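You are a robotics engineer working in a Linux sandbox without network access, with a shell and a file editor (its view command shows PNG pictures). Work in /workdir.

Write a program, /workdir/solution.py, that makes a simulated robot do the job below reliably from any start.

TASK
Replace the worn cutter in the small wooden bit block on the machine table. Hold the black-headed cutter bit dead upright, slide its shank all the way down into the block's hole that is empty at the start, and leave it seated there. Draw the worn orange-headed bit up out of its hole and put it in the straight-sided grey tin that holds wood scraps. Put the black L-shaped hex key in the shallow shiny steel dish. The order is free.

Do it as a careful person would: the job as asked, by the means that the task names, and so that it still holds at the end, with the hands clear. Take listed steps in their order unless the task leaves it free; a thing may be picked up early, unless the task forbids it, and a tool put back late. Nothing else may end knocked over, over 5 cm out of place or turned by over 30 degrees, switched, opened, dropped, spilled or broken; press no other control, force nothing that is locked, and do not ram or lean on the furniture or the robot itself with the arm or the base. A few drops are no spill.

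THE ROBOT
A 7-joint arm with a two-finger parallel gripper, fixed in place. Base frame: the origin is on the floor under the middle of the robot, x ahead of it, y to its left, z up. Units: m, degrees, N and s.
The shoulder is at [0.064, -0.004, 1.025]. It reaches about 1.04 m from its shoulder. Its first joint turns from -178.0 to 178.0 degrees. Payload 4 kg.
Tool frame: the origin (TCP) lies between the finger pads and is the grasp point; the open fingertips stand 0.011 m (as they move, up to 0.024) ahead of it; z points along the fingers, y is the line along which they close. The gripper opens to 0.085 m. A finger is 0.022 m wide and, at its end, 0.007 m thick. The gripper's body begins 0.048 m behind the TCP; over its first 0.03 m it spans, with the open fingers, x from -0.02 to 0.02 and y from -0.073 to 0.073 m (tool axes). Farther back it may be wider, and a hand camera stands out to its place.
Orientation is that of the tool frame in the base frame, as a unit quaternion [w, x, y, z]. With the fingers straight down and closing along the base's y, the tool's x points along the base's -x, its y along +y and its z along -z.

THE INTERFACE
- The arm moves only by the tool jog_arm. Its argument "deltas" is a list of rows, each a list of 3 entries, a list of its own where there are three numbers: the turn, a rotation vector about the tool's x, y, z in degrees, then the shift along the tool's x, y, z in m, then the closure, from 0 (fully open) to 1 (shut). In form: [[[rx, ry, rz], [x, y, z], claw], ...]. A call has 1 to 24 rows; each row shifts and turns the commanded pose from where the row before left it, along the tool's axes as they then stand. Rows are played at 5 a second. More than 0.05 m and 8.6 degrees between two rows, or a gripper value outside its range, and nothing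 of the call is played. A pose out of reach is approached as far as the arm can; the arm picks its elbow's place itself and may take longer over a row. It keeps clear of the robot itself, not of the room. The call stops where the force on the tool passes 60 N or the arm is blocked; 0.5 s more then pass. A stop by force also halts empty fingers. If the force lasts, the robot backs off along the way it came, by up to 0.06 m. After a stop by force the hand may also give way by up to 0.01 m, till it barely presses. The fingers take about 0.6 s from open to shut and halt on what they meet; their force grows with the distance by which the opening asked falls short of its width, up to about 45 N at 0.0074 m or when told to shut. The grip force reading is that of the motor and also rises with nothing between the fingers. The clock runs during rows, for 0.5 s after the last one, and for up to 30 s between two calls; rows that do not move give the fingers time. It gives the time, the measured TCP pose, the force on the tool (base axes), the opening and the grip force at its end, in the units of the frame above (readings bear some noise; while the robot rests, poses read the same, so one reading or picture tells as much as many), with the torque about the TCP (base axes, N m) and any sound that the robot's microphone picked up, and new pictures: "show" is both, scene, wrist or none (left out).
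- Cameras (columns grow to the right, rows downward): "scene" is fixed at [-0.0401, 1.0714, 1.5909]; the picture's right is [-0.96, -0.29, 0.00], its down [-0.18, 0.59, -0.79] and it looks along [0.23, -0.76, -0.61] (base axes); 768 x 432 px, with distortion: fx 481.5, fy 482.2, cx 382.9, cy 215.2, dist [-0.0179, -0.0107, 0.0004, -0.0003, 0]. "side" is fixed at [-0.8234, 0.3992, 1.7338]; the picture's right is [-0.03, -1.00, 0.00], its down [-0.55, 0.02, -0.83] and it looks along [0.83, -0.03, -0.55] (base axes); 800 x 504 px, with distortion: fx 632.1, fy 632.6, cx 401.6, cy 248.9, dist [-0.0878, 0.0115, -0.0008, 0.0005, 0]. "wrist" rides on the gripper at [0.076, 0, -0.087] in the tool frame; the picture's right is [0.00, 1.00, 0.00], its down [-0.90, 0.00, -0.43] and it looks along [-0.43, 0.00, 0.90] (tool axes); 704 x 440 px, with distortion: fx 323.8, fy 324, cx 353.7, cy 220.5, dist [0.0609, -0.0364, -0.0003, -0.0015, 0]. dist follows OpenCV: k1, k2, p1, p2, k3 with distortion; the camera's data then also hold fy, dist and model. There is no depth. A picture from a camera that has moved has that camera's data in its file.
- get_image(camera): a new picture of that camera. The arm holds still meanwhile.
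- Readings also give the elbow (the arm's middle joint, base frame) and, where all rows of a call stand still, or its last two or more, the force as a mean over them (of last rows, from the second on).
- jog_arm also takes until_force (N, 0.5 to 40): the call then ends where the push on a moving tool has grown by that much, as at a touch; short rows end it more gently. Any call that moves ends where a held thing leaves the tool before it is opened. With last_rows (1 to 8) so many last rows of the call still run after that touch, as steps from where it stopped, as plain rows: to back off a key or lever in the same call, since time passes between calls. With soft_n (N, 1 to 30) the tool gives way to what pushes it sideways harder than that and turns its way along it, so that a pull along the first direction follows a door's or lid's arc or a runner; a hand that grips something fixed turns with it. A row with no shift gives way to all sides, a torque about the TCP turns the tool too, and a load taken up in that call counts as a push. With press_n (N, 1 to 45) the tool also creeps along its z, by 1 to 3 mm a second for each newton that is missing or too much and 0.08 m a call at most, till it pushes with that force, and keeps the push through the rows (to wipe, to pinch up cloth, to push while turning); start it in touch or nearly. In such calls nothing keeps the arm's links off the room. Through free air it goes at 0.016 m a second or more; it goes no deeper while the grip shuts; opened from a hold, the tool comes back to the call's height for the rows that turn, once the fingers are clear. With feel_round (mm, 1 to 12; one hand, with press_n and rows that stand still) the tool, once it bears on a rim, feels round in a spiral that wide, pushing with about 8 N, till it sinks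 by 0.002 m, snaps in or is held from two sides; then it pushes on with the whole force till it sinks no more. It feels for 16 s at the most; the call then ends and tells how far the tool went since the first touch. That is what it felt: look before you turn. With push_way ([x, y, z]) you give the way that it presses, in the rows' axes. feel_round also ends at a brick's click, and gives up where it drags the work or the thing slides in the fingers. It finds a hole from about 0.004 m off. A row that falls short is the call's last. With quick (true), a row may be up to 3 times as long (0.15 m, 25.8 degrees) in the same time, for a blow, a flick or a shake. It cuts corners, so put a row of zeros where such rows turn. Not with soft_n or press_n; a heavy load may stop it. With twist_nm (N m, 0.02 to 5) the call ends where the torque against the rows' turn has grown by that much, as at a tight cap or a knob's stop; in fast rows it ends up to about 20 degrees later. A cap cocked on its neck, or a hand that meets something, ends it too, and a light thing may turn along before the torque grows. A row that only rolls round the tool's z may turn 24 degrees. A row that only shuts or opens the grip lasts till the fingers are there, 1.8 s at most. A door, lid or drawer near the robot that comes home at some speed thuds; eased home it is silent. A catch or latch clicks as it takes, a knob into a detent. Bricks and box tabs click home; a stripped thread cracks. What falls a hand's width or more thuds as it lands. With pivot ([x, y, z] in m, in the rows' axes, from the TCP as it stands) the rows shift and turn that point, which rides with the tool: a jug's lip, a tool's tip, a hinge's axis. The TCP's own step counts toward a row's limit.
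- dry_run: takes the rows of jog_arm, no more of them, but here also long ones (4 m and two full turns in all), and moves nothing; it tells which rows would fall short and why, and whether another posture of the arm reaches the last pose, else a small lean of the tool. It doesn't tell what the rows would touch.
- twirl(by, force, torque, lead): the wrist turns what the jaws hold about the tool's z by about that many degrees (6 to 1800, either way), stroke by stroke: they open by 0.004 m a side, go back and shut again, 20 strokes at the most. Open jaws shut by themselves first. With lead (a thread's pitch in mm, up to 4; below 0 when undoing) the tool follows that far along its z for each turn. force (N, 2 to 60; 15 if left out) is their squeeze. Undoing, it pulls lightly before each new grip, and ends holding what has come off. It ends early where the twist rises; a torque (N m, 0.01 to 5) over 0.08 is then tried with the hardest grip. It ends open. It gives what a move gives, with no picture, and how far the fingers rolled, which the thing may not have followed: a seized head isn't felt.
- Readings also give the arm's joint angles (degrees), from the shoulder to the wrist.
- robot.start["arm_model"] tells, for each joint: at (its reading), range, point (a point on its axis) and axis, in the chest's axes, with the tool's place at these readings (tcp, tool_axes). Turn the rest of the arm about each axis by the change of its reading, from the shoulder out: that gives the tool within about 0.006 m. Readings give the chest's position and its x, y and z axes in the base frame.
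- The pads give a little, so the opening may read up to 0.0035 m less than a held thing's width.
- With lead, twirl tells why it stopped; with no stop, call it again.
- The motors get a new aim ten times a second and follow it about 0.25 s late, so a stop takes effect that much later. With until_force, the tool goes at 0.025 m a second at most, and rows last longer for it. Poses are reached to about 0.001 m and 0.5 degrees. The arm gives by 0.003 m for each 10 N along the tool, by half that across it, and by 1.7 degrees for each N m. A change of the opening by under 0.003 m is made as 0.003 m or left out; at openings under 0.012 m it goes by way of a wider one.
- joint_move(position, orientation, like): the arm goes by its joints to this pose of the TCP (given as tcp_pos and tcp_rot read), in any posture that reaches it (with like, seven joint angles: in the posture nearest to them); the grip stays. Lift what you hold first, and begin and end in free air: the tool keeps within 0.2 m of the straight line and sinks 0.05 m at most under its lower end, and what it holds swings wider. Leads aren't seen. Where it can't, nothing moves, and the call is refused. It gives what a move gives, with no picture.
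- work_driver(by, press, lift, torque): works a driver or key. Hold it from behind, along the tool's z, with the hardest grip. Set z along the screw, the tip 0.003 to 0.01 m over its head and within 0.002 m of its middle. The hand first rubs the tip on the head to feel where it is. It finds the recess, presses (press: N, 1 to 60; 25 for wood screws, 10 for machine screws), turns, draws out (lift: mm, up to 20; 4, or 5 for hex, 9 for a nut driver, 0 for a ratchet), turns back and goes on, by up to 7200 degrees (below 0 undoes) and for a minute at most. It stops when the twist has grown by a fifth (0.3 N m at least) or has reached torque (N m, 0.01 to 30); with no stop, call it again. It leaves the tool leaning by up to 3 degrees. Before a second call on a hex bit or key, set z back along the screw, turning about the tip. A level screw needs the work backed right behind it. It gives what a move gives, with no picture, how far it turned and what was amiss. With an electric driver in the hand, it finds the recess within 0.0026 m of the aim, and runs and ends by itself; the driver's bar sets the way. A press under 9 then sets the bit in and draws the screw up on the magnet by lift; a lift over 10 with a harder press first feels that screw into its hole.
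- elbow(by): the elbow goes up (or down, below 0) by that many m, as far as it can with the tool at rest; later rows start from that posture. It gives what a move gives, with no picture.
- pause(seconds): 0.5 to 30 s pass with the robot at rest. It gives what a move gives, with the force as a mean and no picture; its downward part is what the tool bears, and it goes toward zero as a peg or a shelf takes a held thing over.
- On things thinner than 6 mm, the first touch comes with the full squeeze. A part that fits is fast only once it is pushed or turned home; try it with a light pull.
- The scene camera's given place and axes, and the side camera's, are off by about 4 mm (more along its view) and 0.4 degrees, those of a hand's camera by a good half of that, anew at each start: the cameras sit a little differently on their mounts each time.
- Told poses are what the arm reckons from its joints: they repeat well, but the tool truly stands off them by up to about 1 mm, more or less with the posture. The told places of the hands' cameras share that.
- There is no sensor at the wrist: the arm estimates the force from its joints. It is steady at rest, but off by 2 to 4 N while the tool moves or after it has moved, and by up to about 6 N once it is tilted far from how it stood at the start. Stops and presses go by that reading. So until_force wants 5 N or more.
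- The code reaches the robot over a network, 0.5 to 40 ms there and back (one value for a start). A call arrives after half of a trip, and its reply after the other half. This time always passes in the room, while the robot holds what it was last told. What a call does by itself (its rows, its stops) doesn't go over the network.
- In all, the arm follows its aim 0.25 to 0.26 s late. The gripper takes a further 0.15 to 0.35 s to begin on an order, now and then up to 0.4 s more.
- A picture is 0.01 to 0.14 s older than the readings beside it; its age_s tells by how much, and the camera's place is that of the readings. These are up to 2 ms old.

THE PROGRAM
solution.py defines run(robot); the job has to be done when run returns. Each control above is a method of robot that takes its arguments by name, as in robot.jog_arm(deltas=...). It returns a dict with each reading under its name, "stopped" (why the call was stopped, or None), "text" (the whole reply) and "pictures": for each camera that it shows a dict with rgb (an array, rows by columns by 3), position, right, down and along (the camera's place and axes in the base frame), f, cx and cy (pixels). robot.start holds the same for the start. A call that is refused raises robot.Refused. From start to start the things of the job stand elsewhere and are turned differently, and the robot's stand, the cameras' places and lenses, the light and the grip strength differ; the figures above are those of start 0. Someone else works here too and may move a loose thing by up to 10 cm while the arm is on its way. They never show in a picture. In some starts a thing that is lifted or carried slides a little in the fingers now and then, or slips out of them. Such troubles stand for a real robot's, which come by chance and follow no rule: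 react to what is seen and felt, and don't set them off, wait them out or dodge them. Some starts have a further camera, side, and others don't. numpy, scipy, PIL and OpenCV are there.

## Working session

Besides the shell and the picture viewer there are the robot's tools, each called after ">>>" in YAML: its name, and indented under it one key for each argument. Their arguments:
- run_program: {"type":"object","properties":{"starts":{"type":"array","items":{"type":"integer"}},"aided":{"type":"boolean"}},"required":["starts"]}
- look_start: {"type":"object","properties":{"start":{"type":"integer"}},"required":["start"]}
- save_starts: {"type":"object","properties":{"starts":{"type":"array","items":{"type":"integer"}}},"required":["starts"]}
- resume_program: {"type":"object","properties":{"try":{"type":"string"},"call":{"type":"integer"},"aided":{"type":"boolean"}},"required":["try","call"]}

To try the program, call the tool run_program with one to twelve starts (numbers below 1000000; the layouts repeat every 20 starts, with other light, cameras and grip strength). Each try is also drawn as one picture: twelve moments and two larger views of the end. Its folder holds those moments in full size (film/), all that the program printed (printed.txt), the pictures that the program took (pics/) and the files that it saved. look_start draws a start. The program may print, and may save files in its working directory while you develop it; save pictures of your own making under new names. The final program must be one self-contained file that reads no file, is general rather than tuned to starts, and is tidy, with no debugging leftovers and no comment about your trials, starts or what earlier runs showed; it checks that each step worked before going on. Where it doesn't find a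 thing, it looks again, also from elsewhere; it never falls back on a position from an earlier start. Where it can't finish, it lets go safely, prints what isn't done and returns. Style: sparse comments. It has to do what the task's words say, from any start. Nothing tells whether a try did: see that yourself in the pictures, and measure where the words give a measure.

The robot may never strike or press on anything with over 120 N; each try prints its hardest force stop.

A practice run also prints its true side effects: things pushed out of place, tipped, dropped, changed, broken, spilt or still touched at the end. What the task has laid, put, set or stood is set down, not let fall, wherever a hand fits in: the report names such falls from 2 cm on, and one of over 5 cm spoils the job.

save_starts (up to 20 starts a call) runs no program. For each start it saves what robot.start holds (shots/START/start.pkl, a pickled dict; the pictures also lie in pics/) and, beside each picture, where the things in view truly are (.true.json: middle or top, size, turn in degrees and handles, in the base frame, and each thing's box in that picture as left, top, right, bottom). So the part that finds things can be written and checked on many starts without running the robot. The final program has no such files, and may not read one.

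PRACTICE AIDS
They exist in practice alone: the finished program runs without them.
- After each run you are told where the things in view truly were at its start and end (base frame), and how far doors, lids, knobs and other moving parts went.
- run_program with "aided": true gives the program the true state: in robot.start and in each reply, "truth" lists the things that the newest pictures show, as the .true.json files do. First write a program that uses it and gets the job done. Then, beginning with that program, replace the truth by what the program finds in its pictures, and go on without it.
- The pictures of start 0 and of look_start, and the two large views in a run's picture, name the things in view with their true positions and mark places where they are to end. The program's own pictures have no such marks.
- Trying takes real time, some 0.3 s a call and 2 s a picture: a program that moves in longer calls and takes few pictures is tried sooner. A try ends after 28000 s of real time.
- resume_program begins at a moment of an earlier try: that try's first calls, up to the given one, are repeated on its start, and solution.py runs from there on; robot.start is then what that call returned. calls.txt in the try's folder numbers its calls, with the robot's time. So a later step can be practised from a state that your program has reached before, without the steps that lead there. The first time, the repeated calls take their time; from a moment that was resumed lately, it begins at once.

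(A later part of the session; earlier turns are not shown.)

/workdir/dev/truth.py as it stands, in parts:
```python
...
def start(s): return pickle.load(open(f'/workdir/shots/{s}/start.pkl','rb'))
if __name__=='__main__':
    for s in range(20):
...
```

View /workdir/dev/scene_0.jpg

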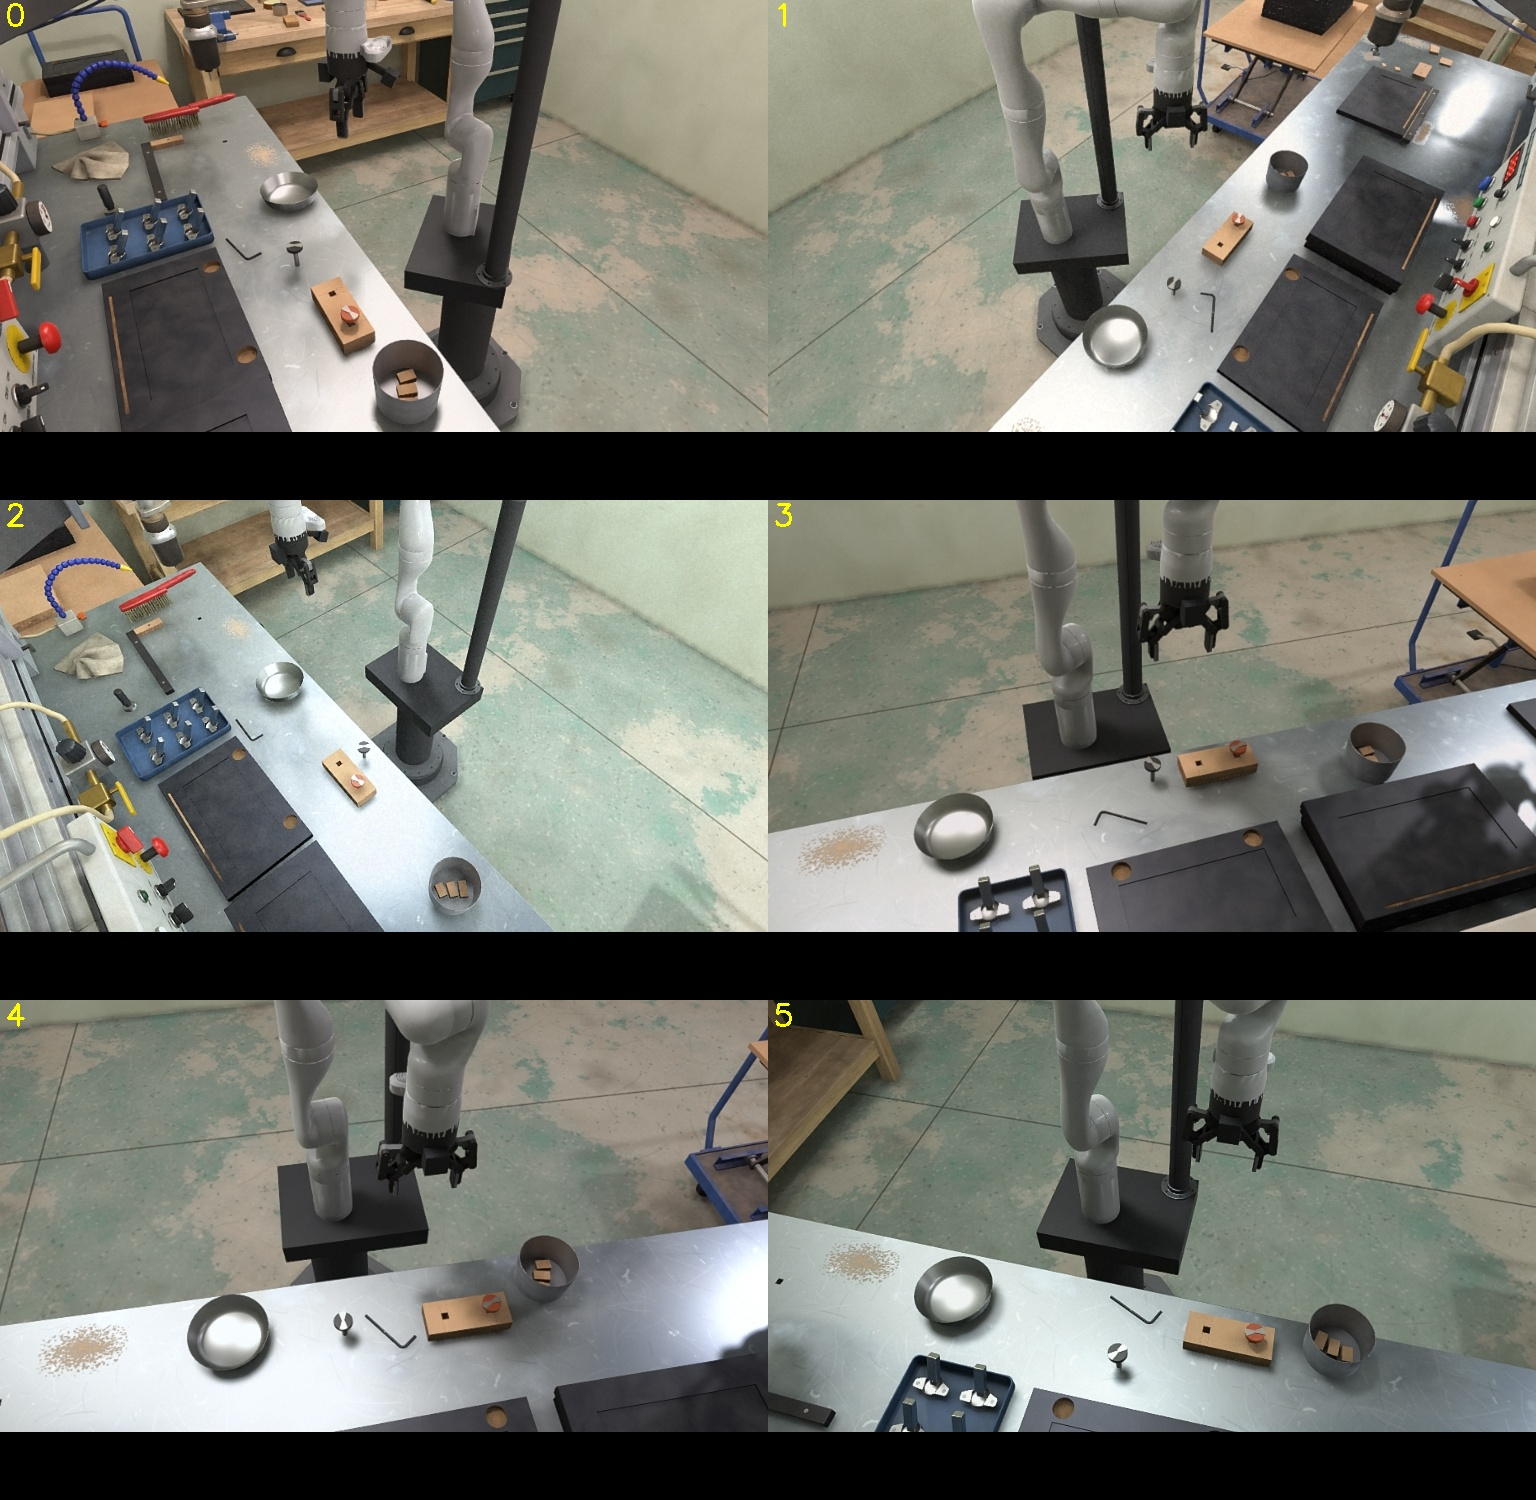

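View /workdir/dev/wrist_0.jpg

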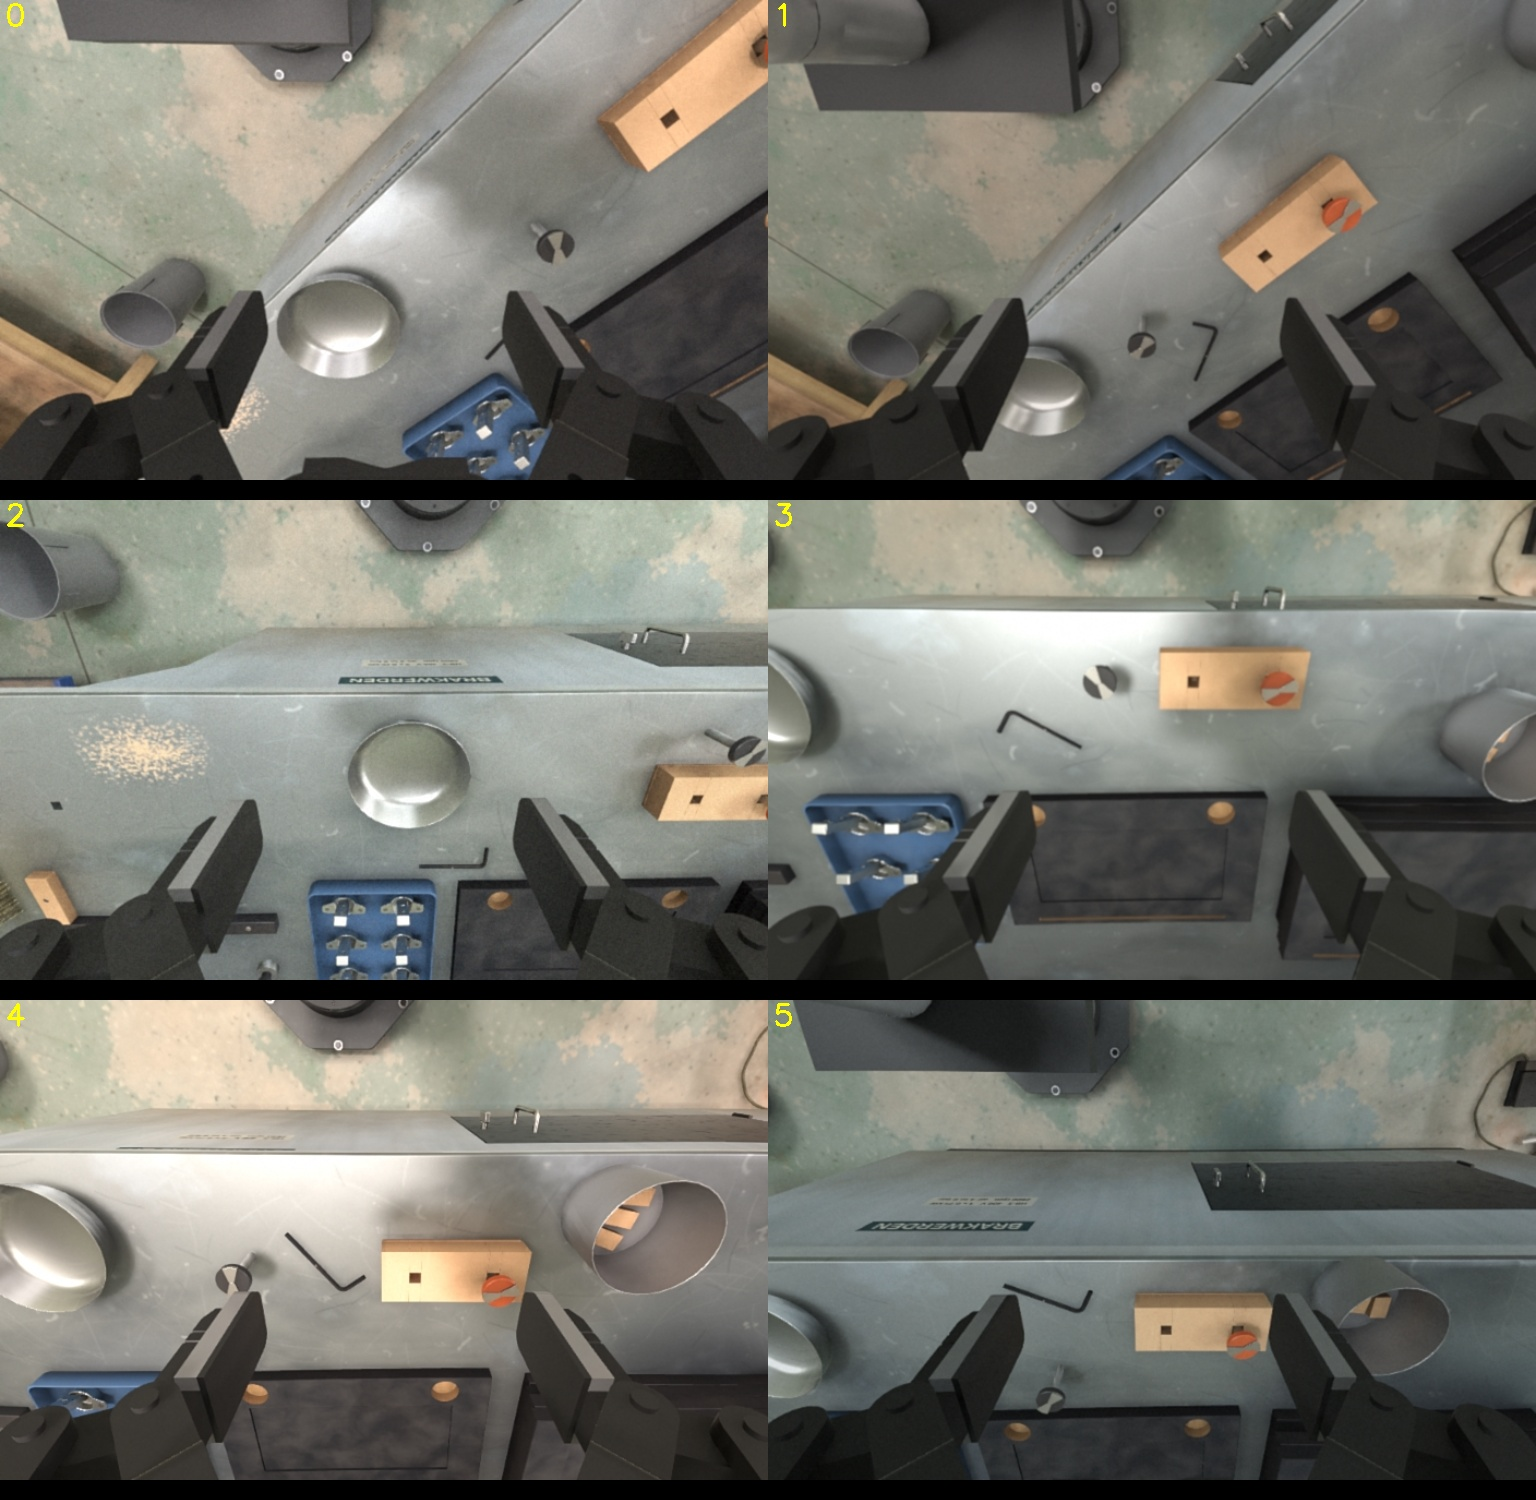

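View /workdir/dev/scene_6.jpg

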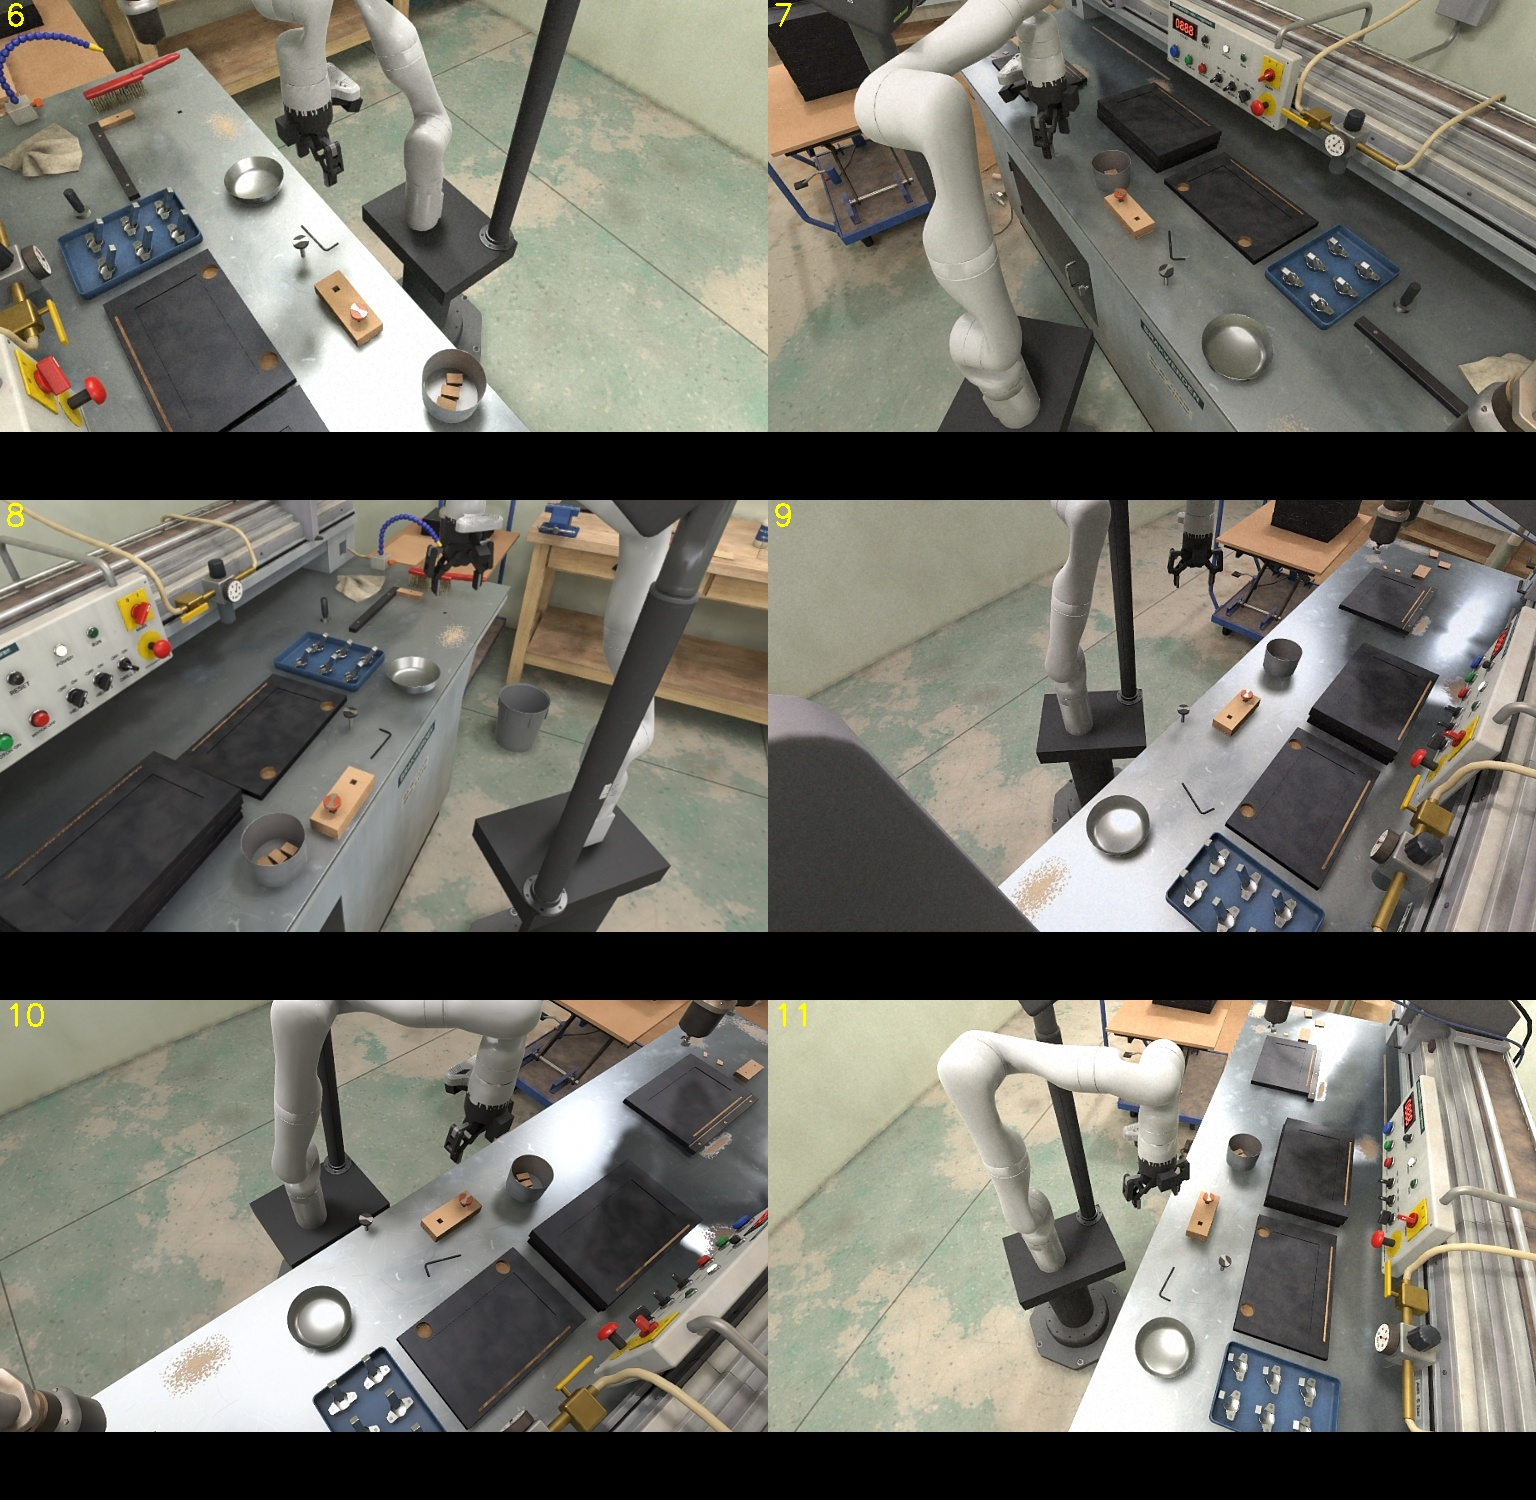

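View /workdir/dev/wrist_6.jpg

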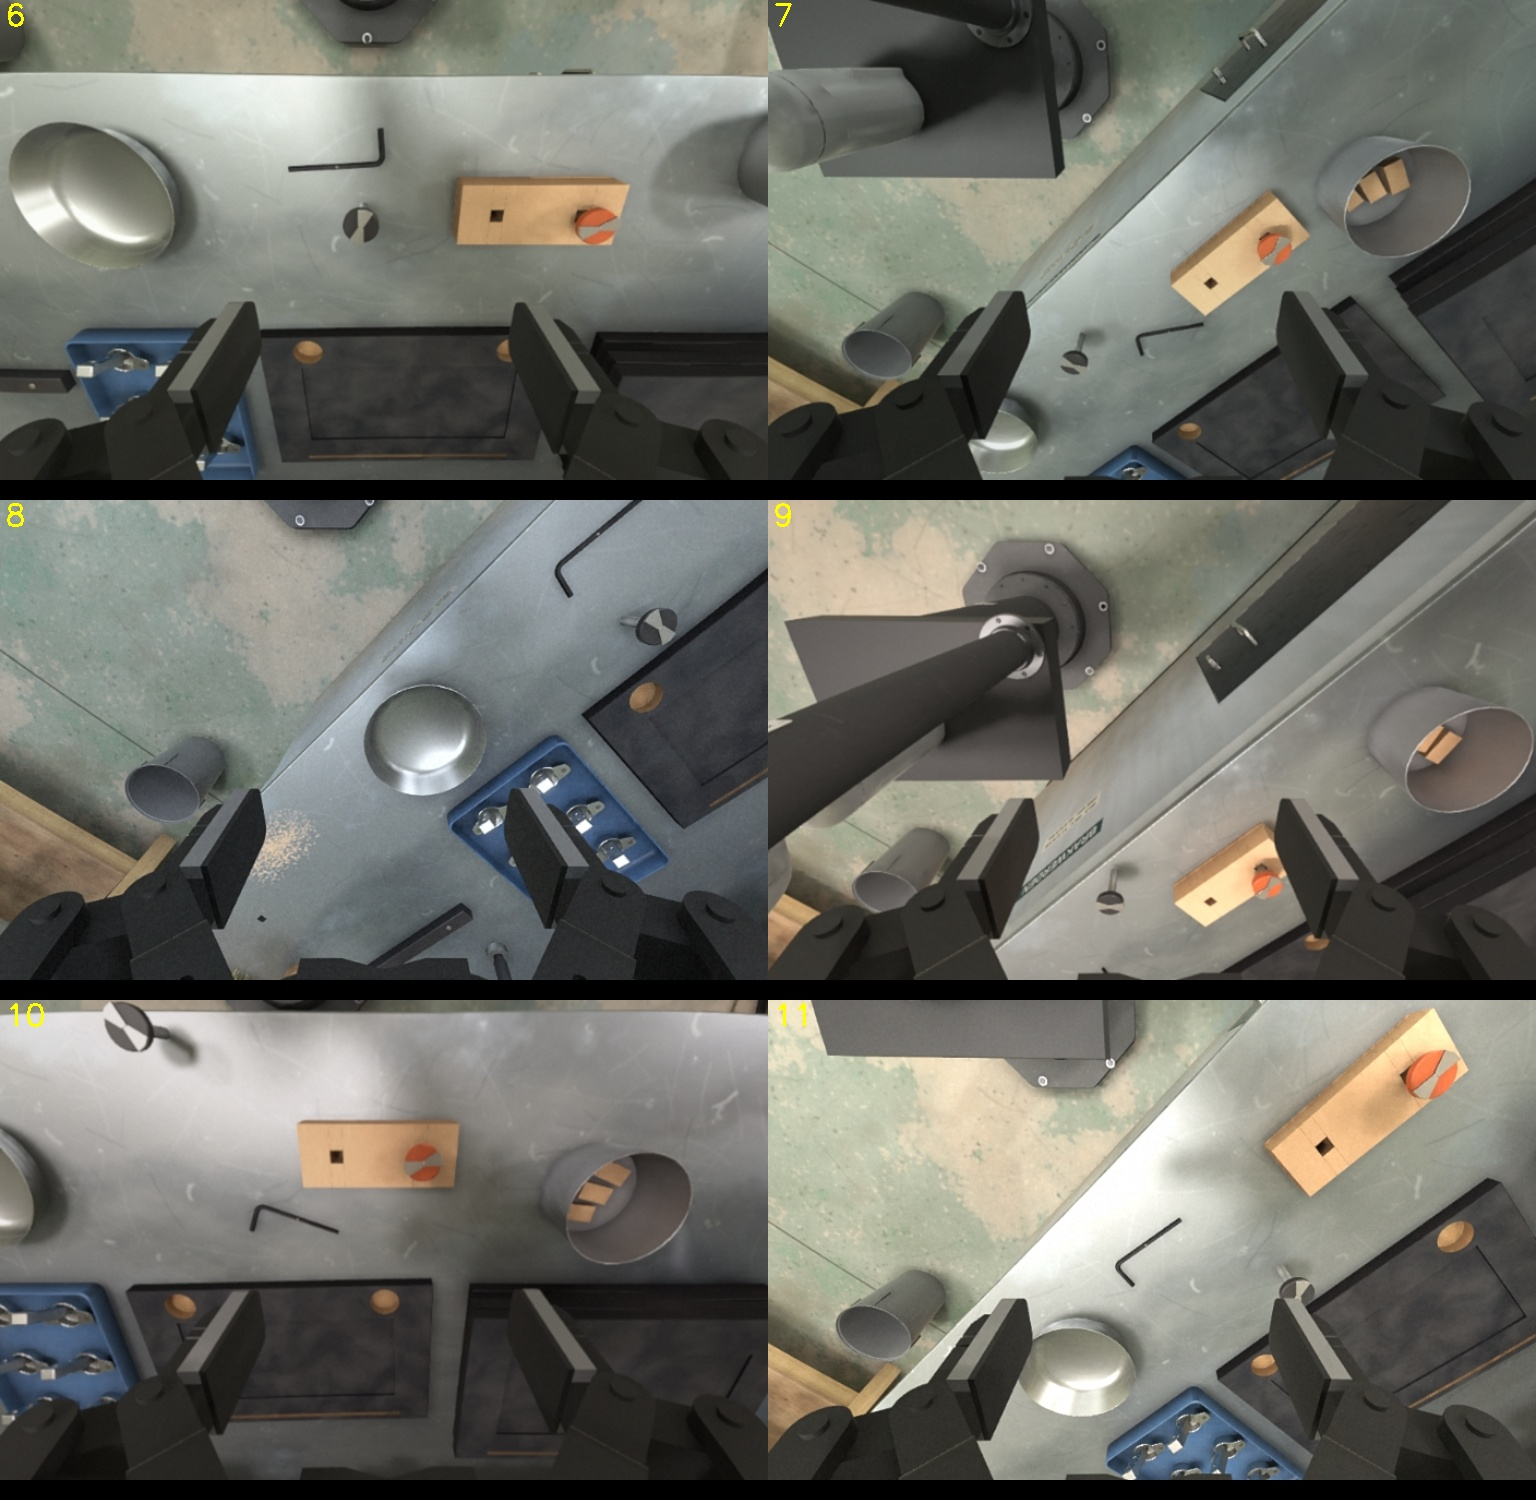

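```bash
cd /workdir; cat > solution.py <<'E'
import numpy as np, pickle
from scipy.spatial.transform import Rotation as Rot

def down(yaw):
    c,s=np.cos(np.radians(yaw)),np.sin(np.radians(yaw))
    return np.array([[c,s,0],[s,-c,0],[0,0,-1.]])
def wrap(a): return (a+180)%360-180
class Arm:
    def __init__(s,robot):
        s.r=robot; s.claw=0.; s.take(robot.start); s.T={}; s.log=[]
    def take(s,d):
        s.d=d; s.p=np.array(d['tcp_pos']); w,x,y,z=d['tcp_rot']; s.R=Rot.from_quat([x,y,z,w]).as_matrix(); return d
    def rows(s,poses):
        p,R=s.p,s.R; out=[]
        for q,Q in poses:
            out.append([list(Rot.from_matrix(R.T@Q).as_rotvec(degrees=True)),list(R.T@(q-p)),s.claw]); p,R=q,Q
        return out
    def go(s,p,yaw=None,step=.04,**kw):
        p=np.array(p,float)
        y0=np.degrees(np.arctan2(s.R[1,0],s.R[0,0]))
        if yaw is None: yaw=y0
        az=lambda q: np.degrees(np.arctan2(q[1],q[0]-.06))
        j0=s.d['joint angles'][6]; 
        d=wrap(yaw-y0); j1=j0+d-wrap(az(p)-az(s.p))
        if j1>180: d-=360
        if j1<-180: d+=360
        n=int(max(1,np.ceil(np.linalg.norm(p-s.p)/step),np.ceil(abs(d)/8)))
        poses=[(s.p+(p-s.p)*k/n,down(y0+d*k/n)) for k in range(1,n+1)]
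        rows=s.rows(poses)
        for i in range(0,n,24):
            r=s.take(s.r.jog_arm(deltas=rows[i:i+24],**kw))
        print('go',np.round(p,4),yaw,'err',np.round((s.p-p)*1000,1),np.round(Rot.from_matrix(s.R@down(yaw).T).as_rotvec(degrees=True),2),r['stopped'],r['joint angles'],r['contact_force'],r['width'],r['time_s'])
        return r
    def grip(s,c):
        s.claw=c
        r=s.take(s.r.jog_arm(deltas=[[[0,0,0],[0,0,0],c]]))
        print('grip',c,r['width'],r['gripper_force'],r['contact_force'],r['stopped'],r['time_s'])
    def look(s,cam='wrist'):
        r=s.r.get_image(camera=cam)
        s.log.append(r)
        for t in r.get('truth',[]): s.T[t['name']]=t
        return r

def run(robot):
    a=Arm(robot)
    print(robot.start.keys())
    for t in robot.start['truth']: a.T[t['name']]=t
    b=np.array(a.T['right-turning cup bit']['centre']); h=np.array(a.T['right hole of the bit block']['top'])
    o=np.array(a.T['left-turning cup bit']['centre']); tin=np.array(a.T['scrap tin']['centre'])
    k=a.T['hex key']; dish=np.array(a.T['screw dish']['centre'])
    a.go([b[0],b[1],1.2],45); r=a.look(); print(r['text'], r.keys())
    a.go([b[0],b[1],1.0],45); a.look()
    a.go([b[0],b[1],.96],45,step=.02); a.look()
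    a.grip(.45); a.look()
    a.grip(1); a.look(); a.look('scene'); a.look('side')
    a.go([b[0],b[1],1.01],45,step=.02); a.look()
    a.go([h[0],h[1],1.01],45); a.look()
    a.go([h[0],h[1],.996],45); a.look()
    r=a.go([h[0],h[1],.960],45,step=.005,until_force=8); print(r['text']); a.look()
    a.grip(.4); a.look()
    a.go([h[0],h[1],1.02],45); a.look()
    a.go([o[0],o[1],1.02],45); a.look()
    a.go([o[0],o[1],.966],45,step=.02); a.grip(1); a.look()
    a.go([o[0],o[1],1.05],45,step=.01); a.look()
    a.go([tin[0],tin[1],1.05],45); a.look()
    r=a.go([tin[0],tin[1],.96],45,step=.01,until_force=6); print(r['text']); a.look()
    a.grip(.45); a.look()
    a.go([tin[0],tin[1],1.05],45); a.look()
    kh=np.array(k['handles'][0])
    a.go([kh[0],kh[1],1.05],k['yaw']-180); a.look()
    a.grip(.65)
    a.go([kh[0],kh[1],.95],k['yaw']-180); a.look()
    r=a.go([kh[0],kh[1],.915],k['yaw']-180,step=.005,until_force=6); a.look()
    a.go(a.p+[0,0,.003]); a.grip(1); a.look()
    a.go([kh[0],kh[1],1.0]); a.look()
    a.go([dish[0],dish[1],1.0]); a.look()
    a.go([dish[0],dish[1],.92],step=.01,until_force=6); a.look()
    a.grip(.75); a.look()
    a.go([dish[0],dish[1],1.05]); a.look()
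    pickle.dump(a.log,open('log.pkl','wb'))
E
```

```text
(no output)
```

>>> run_program:
  starts: [0]
  aided: true

```text
start 0: the program ran to its end; ended at 50 s after 59 calls; force stops 0; side effects: none; picture: runs/002_start0/film.png
truly, at the start (base frame, m): right-turning cup bit middle [0.343, 0.423, 0.927], turned 2.0 degrees; right hole of the bit block top [0.231, 0.504, 0.906], turned -45.0 degrees; left-turning cup bit middle [0.174, 0.561, 0.933], turned -45.0 degrees; scrap tin middle [0.05, 0.647, 0.935], turned -64.0 degrees; hex key middle [0.481, 0.405, 0.902], turned 149.0 degrees; screw dish middle [0.46, 0.209, 0.918], turned 104.0 degrees; bit block middle [0.203, 0.533, 0.916], turned -45.0 degrees; hinge arm middle [0.595, 0.39, 0.94], turned to -0.0 degrees (shut 0.0, open 100.0); cup hinge middle [0.608, 0.403, 0.91], turned -43.0 degrees; hinge arm middle [0.654, 0.332, 0.94], turned to -0.0 degrees (shut 0.0, open 100.0)
truly, at the end (base frame, m): 
truly, parts that move: hinge arm turns from 0 (shut) to 100 (open) degrees: -0 at the start, -0 to -0 on the way, -0 at the end; hinge arm turns from 0 (shut) to 100 (open) degrees: -0 at the start, -0 to -0 on the way, -0 at the end; hinge arm turns from 0 (shut) to 100 (open) degrees: -0 at the start, -0 to -0 on the way, -0 at the end; air valve lever turns from 0 (shut) to 90 (open) degrees: 90 at the start, 90 to 90 on the way, 90 at the end; pressure knob turns from 0 (shut) to 180 (open) degrees: 120 at the start, 120 to 120 on the way, 120 at the end; emergency stop button slides from 0 (shut) to 12 (open) mm: 0 at the start, 0 to 0 on the way, 0 at the end
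757]
tcp_rot: [-0.002, 0.924, 0.383, -0.001]
contact_force: [-0.1, 1.1, 1.4]
moment: [0.08, 0.05, 0.03]
width: 0.0328
gripper_force: 44.9
joint angles: [94.5, 52.0, 12.8, 38.0, -10.3, 90.5, -41.5]
elbow: [0.0391, 0.332, 1.2829]
joints allow a turn about the tool's z of: [140.0, -230.0]
chest position: [0.0001, -0.0, 1.0248]
chest axes: [[1.0, 0.0, 0.0], [0.0, 1.0, 0.0], [0.0, 0.0, 1.0]]
stopped in row 10: the force on the tool changed by as much as was asked; the commanded pose now lies on the row's line, as far along as the tool got
grip 0.45 0.0472 0.2 [0.0, 1.2, 0.7] None 30.2
go [0.05  0.647 1.05 ] 45 err [0.  0.4 0. ] [-0.08 -0.41  0.13] None [92.5, 56.1, 12.6, 15.1, -10.7, 109.1, -43.8] [-0.2, 0.3, 0.5] 0.0472 31.4
go [0.497 0.413 1.05 ] -31.0 err [ 0.4 -1.  -1.8] [-0.24  0.42 -0.1 ] None [52.4, 44.4, 27.2, 41.9, -18.8, 97.1, -65.6] [-1.5, 0.6, -0.6] 0.0472 34.6
grip 0.65 0.0304 0.2 [-1.1, 0.7, -0.2] None 35.8
go [0.497 0.413 0.95 ] -31.0 err [ 0.5 -0.1  0.2] [-0.06 -0.22 -0.1 ] None [55.6, 45.7, 28.1, 58.5, -19.8, 79.9, -62.6] [0.6, -0.8, -0.1] 0.0304 36.9
go [0.497 0.413 0.915] -31.0 err [0.4 1.  8.3] [0.14 0.08 0.04] stopped in row 8: the force on the tool changed by as much as was asked; the commanded pose now lies on the row's line, as far along as the tool got [55.5, 46.8, 27.4, 61.4, -20.3, 76.0, -62.0] [-2.1, -0.7, 1.5] 0.0304 39.0
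go [0.4974 0.414  0.9263] -30.962273650120206 err [ 0.  -0.5  0.5] [ 0.22 -0.06 -0.  ] None [55.5, 46.5, 27.4, 61.2, -20.2, 76.3, -62.0] [-1.6, 0.5, 0.1] 0.0304 39.8
grip 1 0.0 34.5 [-1.0, 0.7, 3.4] None 40.9
go [0.497 0.413 1.   ] -31.103183197976772 err [-0.6 -0.2 -4.7] [-0.33  0.09  0.14] stopped in row 2: the held thing left the tool; the commanded pose is now the measured one [54.5, 44.5, 27.7, 52.1, -18.8, 87.3, -64.1] [-0.3, 0.6, -0.3] 0.0 42.3
go [0.46  0.209 1.   ] -30.96210671756697 err [ 0.3 -0.5  0.5] [ 0.11 -0.03 -0.  ] None [47.6, 22.8, 29.5, 89.0, -11.7, 71.3, -47.3] [-0.3, 0.5, 1.2] 0.0 44.0
go [0.46  0.209 0.92 ] -30.962342395658375 err [-1.2  0.4  7.7] [-0.22  0.06 -0.  ] stopped in row 9: the force on the tool changed by as much as was asked; the commanded pose now lies on the row's line, as far along as the tool got [47.5, 27.5, 29.1, 96.7, -14.9, 59.9, -44.5] [-0.7, -0.1, 2.5] 0.0 47.9
grip 0.75 0.0209 0.0 [-0.5, -0.4, 0.7] None 49.0
go [0.46  0.209 1.05 ] -30.962342395658375 err [ 0.1 -0.3  0.2] [-0.14 -0.08 -0.  ] None [48.1, 20.9, 30.3, 82.2, -10.4, 79.7, -48.6] [-1.3, 0.0, 0.2] 0.0209 50.4
```

```bash
cd /workdir; ls runs/002_start0 runs/002_start0/pics | head -120 | tr '\n' ' '; cut -c1-250 runs/002_start0/printed.txt | head -70; head -8 runs/002_start0/calls.txt
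```

```text
runs/002_start0: calls.txt film film.png log.pkl pics printed.txt solution.py  runs/002_start0/pics: 000_scene.json 000_scene.png 000_side.json 000_side.png 000_wrist.json 000_wrist.png 002_wrist.json 002_wrist.png 005_wrist.json 005_wrist.png 007_wrist.json 007_wrist.png 009_wrist.json 009_wrist.png 011_wrist.json 011_wrist.png 012_scene.json 012_scene.png 013_side.json 013_side.png 015_wrist.json 015_wrist.png 017_wrist.json 017_wrist.png 019_wrist.json 019_wrist.png 022_wrist.json 022_wrist.png 024_wrist.json 024_wrist.png 026_wrist.json 026_wrist.png 028_wrist.json 028_wrist.png 032_wrist.json 032_wrist.png 034_wrist.json 034_wrist.png 036_wrist.json 036_wrist.png 039_wrist.json 039_wrist.png 041_wrist.json 041_wrist.png 043_wrist.json 043_wrist.png 046_wrist.json 046_wrist.png 049_wrist.json 049_wrist.png 051_wrist.json 051_wrist.png 055_wrist.json 055_wrist.png 057_wrist.json 057_wrist.png 059_wrist.json 059_wrist.png 062_wrist.json 062_wrist.png 064_wrist.json 064_wrist.png 066_wrist.json 066_wrist.png dict_keys(['stopped', 'text', 'time_s', 'tcp_pos', 'tcp_rot', 'contact_force', 'moment', 'width', 'gripper_force', 'joint angles', 'elbow', 'chest position', 'chest axes', 'truth', 'pictures', 'arm_model'])
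go [0.343 0.423 1.2  ] 45 err [-0.1 -0.1  0.5] [-0.06 -0.15  0.03] None [61.7, 31.6, 15.5, 34.9, -8.6, 114.1, -6.9] [-1.0, -0.3, -0.5] 0.0851 4.0
taken dict_keys(['stopped', 'text', 'taken', 'truth', 'pictures'])
go [0.343 0.423 1.   ] 45 err [-0.3  0.3  0.1] [-0.09  0.21  0.03] None [64.9, 29.6, 14.8, 76.0, -7.6, 75.6, -4.9] [-0.2, -0.5, 1.0] 0.0851 5.7
go [0.343 0.423 0.96 ] 45 err [ 0.5  0.2 -0.5] [ 0.03 -0.36  0.13] None [64.9, 31.0, 14.2, 81.3, -7.6, 68.3, -4.7] [-0.6, -0.5, 0.8] 0.0851 6.9
grip 0.45 0.0472 0.0 [-0.6, -0.4, 1.0] None 8.2
grip 1 0.0 35.7 [-0.7, -0.4, 1.1] None 9.6
go [0.343 0.423 1.01 ] 45 err [ 0.1 -0.6  0.5] [ 0.11  0.04 -0.44] None [64.4, 28.9, 14.1, 75.1, -7.1, 76.8, -5.7] [0.1, -0.3, -1.1] 0.0 10.8
go [0.231 0.504 1.01 ] 45 err [-1.   0.  -0.3] [-0.15  0.06  0.03] None [78.6, 32.2, 13.3, 69.5, -7.1, 79.1, -21.0] [-1.2, -0.3, -0.6] 0.0 12.1
go [0.231 0.504 0.996] 45 err [0.6 0.  0.2] [0.06 0.15 0.03] None [78.2, 32.7, 13.0, 71.2, -7.3, 76.9, -20.6] [0.2, 0.0, 0.4] 0.0 12.9
go [0.231 0.504 0.96 ] 45 err [-1.  -0.6  0.4] [0.06 0.15 0.03] None [78.2, 34.0, 12.4, 75.7, -7.5, 71.1, -20.4] [-0.2, -0.2, 0.8] 0.0 15.0
time_s: 15.0
tcp_pos: [0.23, 0.5034, 0.9604]
tcp_rot: [-0.001, 0.924, 0.383, -0.001]
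contact_force: [-0.2, -0.2, 0.8]
moment: [0.23, -0.02, 0.06]
width: 0.0
gripper_force: 36.5
joint angles: [78.2, 34.0, 12.4, 75.7, -7.5, 71.1, -20.4]
elbow: [0.1141, 0.23, 1.3728]
joints allow a turn about the tool's z of: [190.0, -240.0]
chest position: [0.0001, -0.0, 1.0248]
chest axes: [[1.0, 0.0, 0.0], [0.0, 1.0, 0.0], [0.0, 0.0, 1.0]]
grip 0.4 0.0508 0.0 [-0.2, 0.3, 0.6] None 16.6
go [0.231 0.504 1.02 ] 45 err [0.2 0.1 0.3] [-0.11 -0.04  0.13] None [77.9, 31.9, 12.3, 68.0, -6.4, 80.7, -21.3] [0.0, -0.9, 0.2] 0.0508 17.6
go [0.174 0.561 1.02 ] 45 err [-0.3  0.2 -0.4] [-0.06 -0.15  0.13] None [84.6, 38.2, 13.2, 57.1, -7.9, 85.6, -28.4] [-0.3, -0.4, -1.0] 0.0508 18.8
go [0.174 0.561 0.966] 45 err [ 0.2  0.4 -0.1] [ 0.04 -0.11  0.13] None [84.5, 39.4, 12.3, 64.7, -8.0, 76.5, -27.9] [0.2, -0.7, 0.4] 0.0508 19.9
grip 1 0.0328 45.3 [-0.1, -1.0, 0.3] None 21.3
go [0.174 0.561 1.05 ] 45 err [ 0.1 -0.1  0.8] [ 0.04 -0.11  0.13] None [83.6, 37.7, 12.1, 52.1, -7.3, 90.7, -29.0] [-0.6, 0.3, -1.7] 0.0328 23.6
go [0.05  0.647 1.05 ] 45 err [0.5 0.3 0.8] [ 0.17  0.19 -0.44] None [92.1, 55.7, 10.9, 15.8, -9.6, 108.5, -44.5] [-0.8, 1.0, -1.3] 0.0328 25.1
go [0.05  0.647 0.96 ] 45 err [-0.6 -0.1 15.7] [0.17 0.19 0.03] stopped in row 10: the force on the tool changed by as much as was asked; the commanded pose now lies on the row's line, as far along as the tool got [94.5, 52.0, 12.8, 38.0, -10.3, 90.5
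time_s: 29.1
tcp_pos: [0.0494, 0.6469, 0.9757]
tcp_rot: [-0.002, 0.924, 0.383, -0.001]
contact_force: [-0.1, 1.1, 1.4]
moment: [0.08, 0.05, 0.03]
width: 0.0328
gripper_force: 44.9
joint angles: [94.5, 52.0, 12.8, 38.0, -10.3, 90.5, -41.5]
elbow: [0.0391, 0.332, 1.2829]
joints allow a turn about the tool's z of: [140.0, -230.0]
chest position: [0.0001, -0.0, 1.0248]
chest axes: [[1.0, 0.0, 0.0], [0.0, 1.0, 0.0], [0.0, 0.0, 1.0]]
stopped in row 10: the force on the tool changed by as much as was asked; the commanded pose now lies on the row's line, as far along as the tool got
grip 0.45 0.0472 0.2 [0.0, 1.2, 0.7] None 30.2
go [0.05  0.647 1.05 ] 45 err [0.  0.4 0. ] [-0.08 -0.41  0.13] None [92.5, 56.1, 12.6, 15.1, -10.7, 109.1, -43.8] [-0.2, 0.3, 0.5] 0.0472 31.4
go [0.497 0.413 1.05 ] -31.0 err [ 0.4 -1.  -1.8] [-0.24  0.42 -0.1 ] None [52.4, 44.4, 27.2, 41.9, -18.8, 97.1, -65.6] [-1.5, 0.6, -0.6] 0.0472 34.6
grip 0.65 0.0304 0.2 [-1.1, 0.7, -0.2] None 35.8
go [0.497 0.413 0.95 ] -31.0 err [ 0.5 -0.1  0.2] [-0.06 -0.22 -0.1 ] None [55.6, 45.7, 28.1, 58.5, -19.8, 79.9, -62.6] [0.6, -0.8, -0.1] 0.0304 36.9
go [0.497 0.413 0.915] -31.0 err [0.4 1.  8.3] [0.14 0.08 0.04] stopped in row 8: the force on the tool changed by as much as was asked; the commanded pose now lies on the row's line, as far along as the tool got [55.5, 46.8, 27.4, 61.4, -20.3, 76.0,
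go [0.4974 0.414  0.9263] -30.962273650120206 err [ 0.  -0.5  0.5] [ 0.22 -0.06 -0.  ] None [55.5, 46.5, 27.4, 61.2, -20.2, 76.3, -62.0] [-1.6, 0.5, 0.1] 0.0304 39.8
grip 1 0.0 34.5 [-1.0, 0.7, 3.4] None 40.9
go [0.497 0.413 1.   ] -31.103183197976772 err [-0.6 -0.2 -4.7] [-0.33  0.09  0.14] stopped in row 2: the held thing left the tool; the commanded pose is now the measured one [54.5, 44.5, 27.7, 52.1, -18.8, 87.3, -64.1] [-0.3, 0.6, -0.3] 0.0 42.3
go [0.46  0.209 1.   ] -30.96210671756697 err [ 0.3 -0.5  0.5] [ 0.11 -0.03 -0.  ] None [47.6, 22.8, 29.5, 89.0, -11.7, 71.3, -47.3] [-0.3, 0.5, 1.2] 0.0 44.0
go [0.46  0.209 0.92 ] -30.962342395658375 err [-1.2  0.4  7.7] [-0.22  0.06 -0.  ] stopped in row 9: the force on the tool changed by as much as was asked; the commanded pose now lies on the row's line, as far along as the tool got [47.5, 27.5, 29.1
grip 0.75 0.0209 0.0 [-0.5, -0.4, 0.7] None 49.0
go [0.46  0.209 1.05 ] -30.962342395658375 err [ 0.1 -0.3  0.2] [-0.14 -0.08 -0.  ] None [48.1, 20.9, 30.3, 82.2, -10.4, 79.7, -48.6] [-1.3, 0.0, 0.2] 0.0209 50.4
1 4.0 s jog_arm
2 4.0 s get_image
3 5.7 s jog_arm
4 5.7 s get_image
5 6.9 s jog_arm
6 6.9 s get_image
7 8.2 s jog_arm
8 8.2 s get_image
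```

View /workdir/runs/002_start0/film.png

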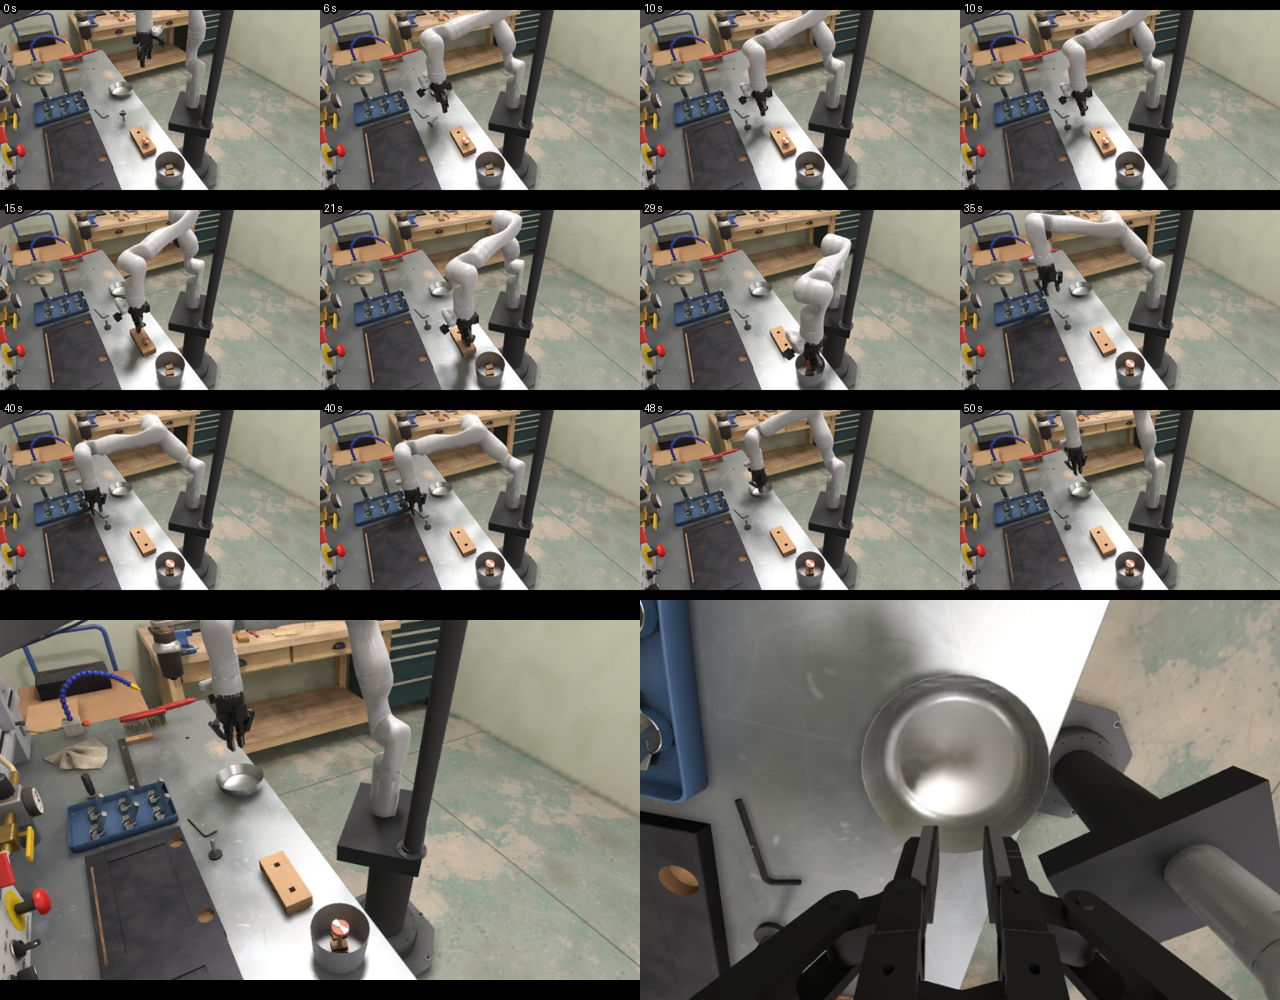

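```bash
cd /workdir; cat > dev/mont.py <<'E'
import cv2,sys,numpy as np,glob,os
def mont(files,out,cols=3,scale=0.75,crop=None):
    ims=[]
    for f in files:
        im=cv2.imread(f) if isinstance(f,str) else f
        if crop: im=im[crop[1]:crop[3],crop[0]:crop[2]]
        im=cv2.resize(im,None,fx=scale,fy=scale,interpolation=cv2.INTER_CUBIC if scale>1 else cv2.INTER_AREA)
        if isinstance(f,str): cv2.putText(im,os.path.basename(f)[:-4],(4,14),0,.5,(0,255,255),1)
        ims.append(im)
    H=max(i.shape[0] for i in ims); W=max(i.shape[1] for i in ims)
    ims=[cv2.copyMakeBorder(i,0,H-i.shape[0],0,W-i.shape[1],0) for i in ims]
    while len(ims)%cols: ims.append(ims[0]*0)
    cv2.imwrite(out,np.vstack([np.hstack(ims[i:i+cols]) for i in range(0,len(ims),cols)]),[cv2.IMWRITE_JPEG_QUALITY,92])
if __name__=='__main__':
    d=sys.argv[1]; cols=int(sys.argv[2]); sc=float(sys.argv[3])
    fs=[]
    for n in sys.argv[4:]: fs+=sorted(glob.glob(f'{d}/pics/{int(n):03d}_*.png'))
    mont(fs,'/workdir/dev/m.jpg',cols,sc)
E
python3 dev/mont.py runs/002_start0 2 1 2 5 7 9 11 28 32 36
```

```text
(no output)
```

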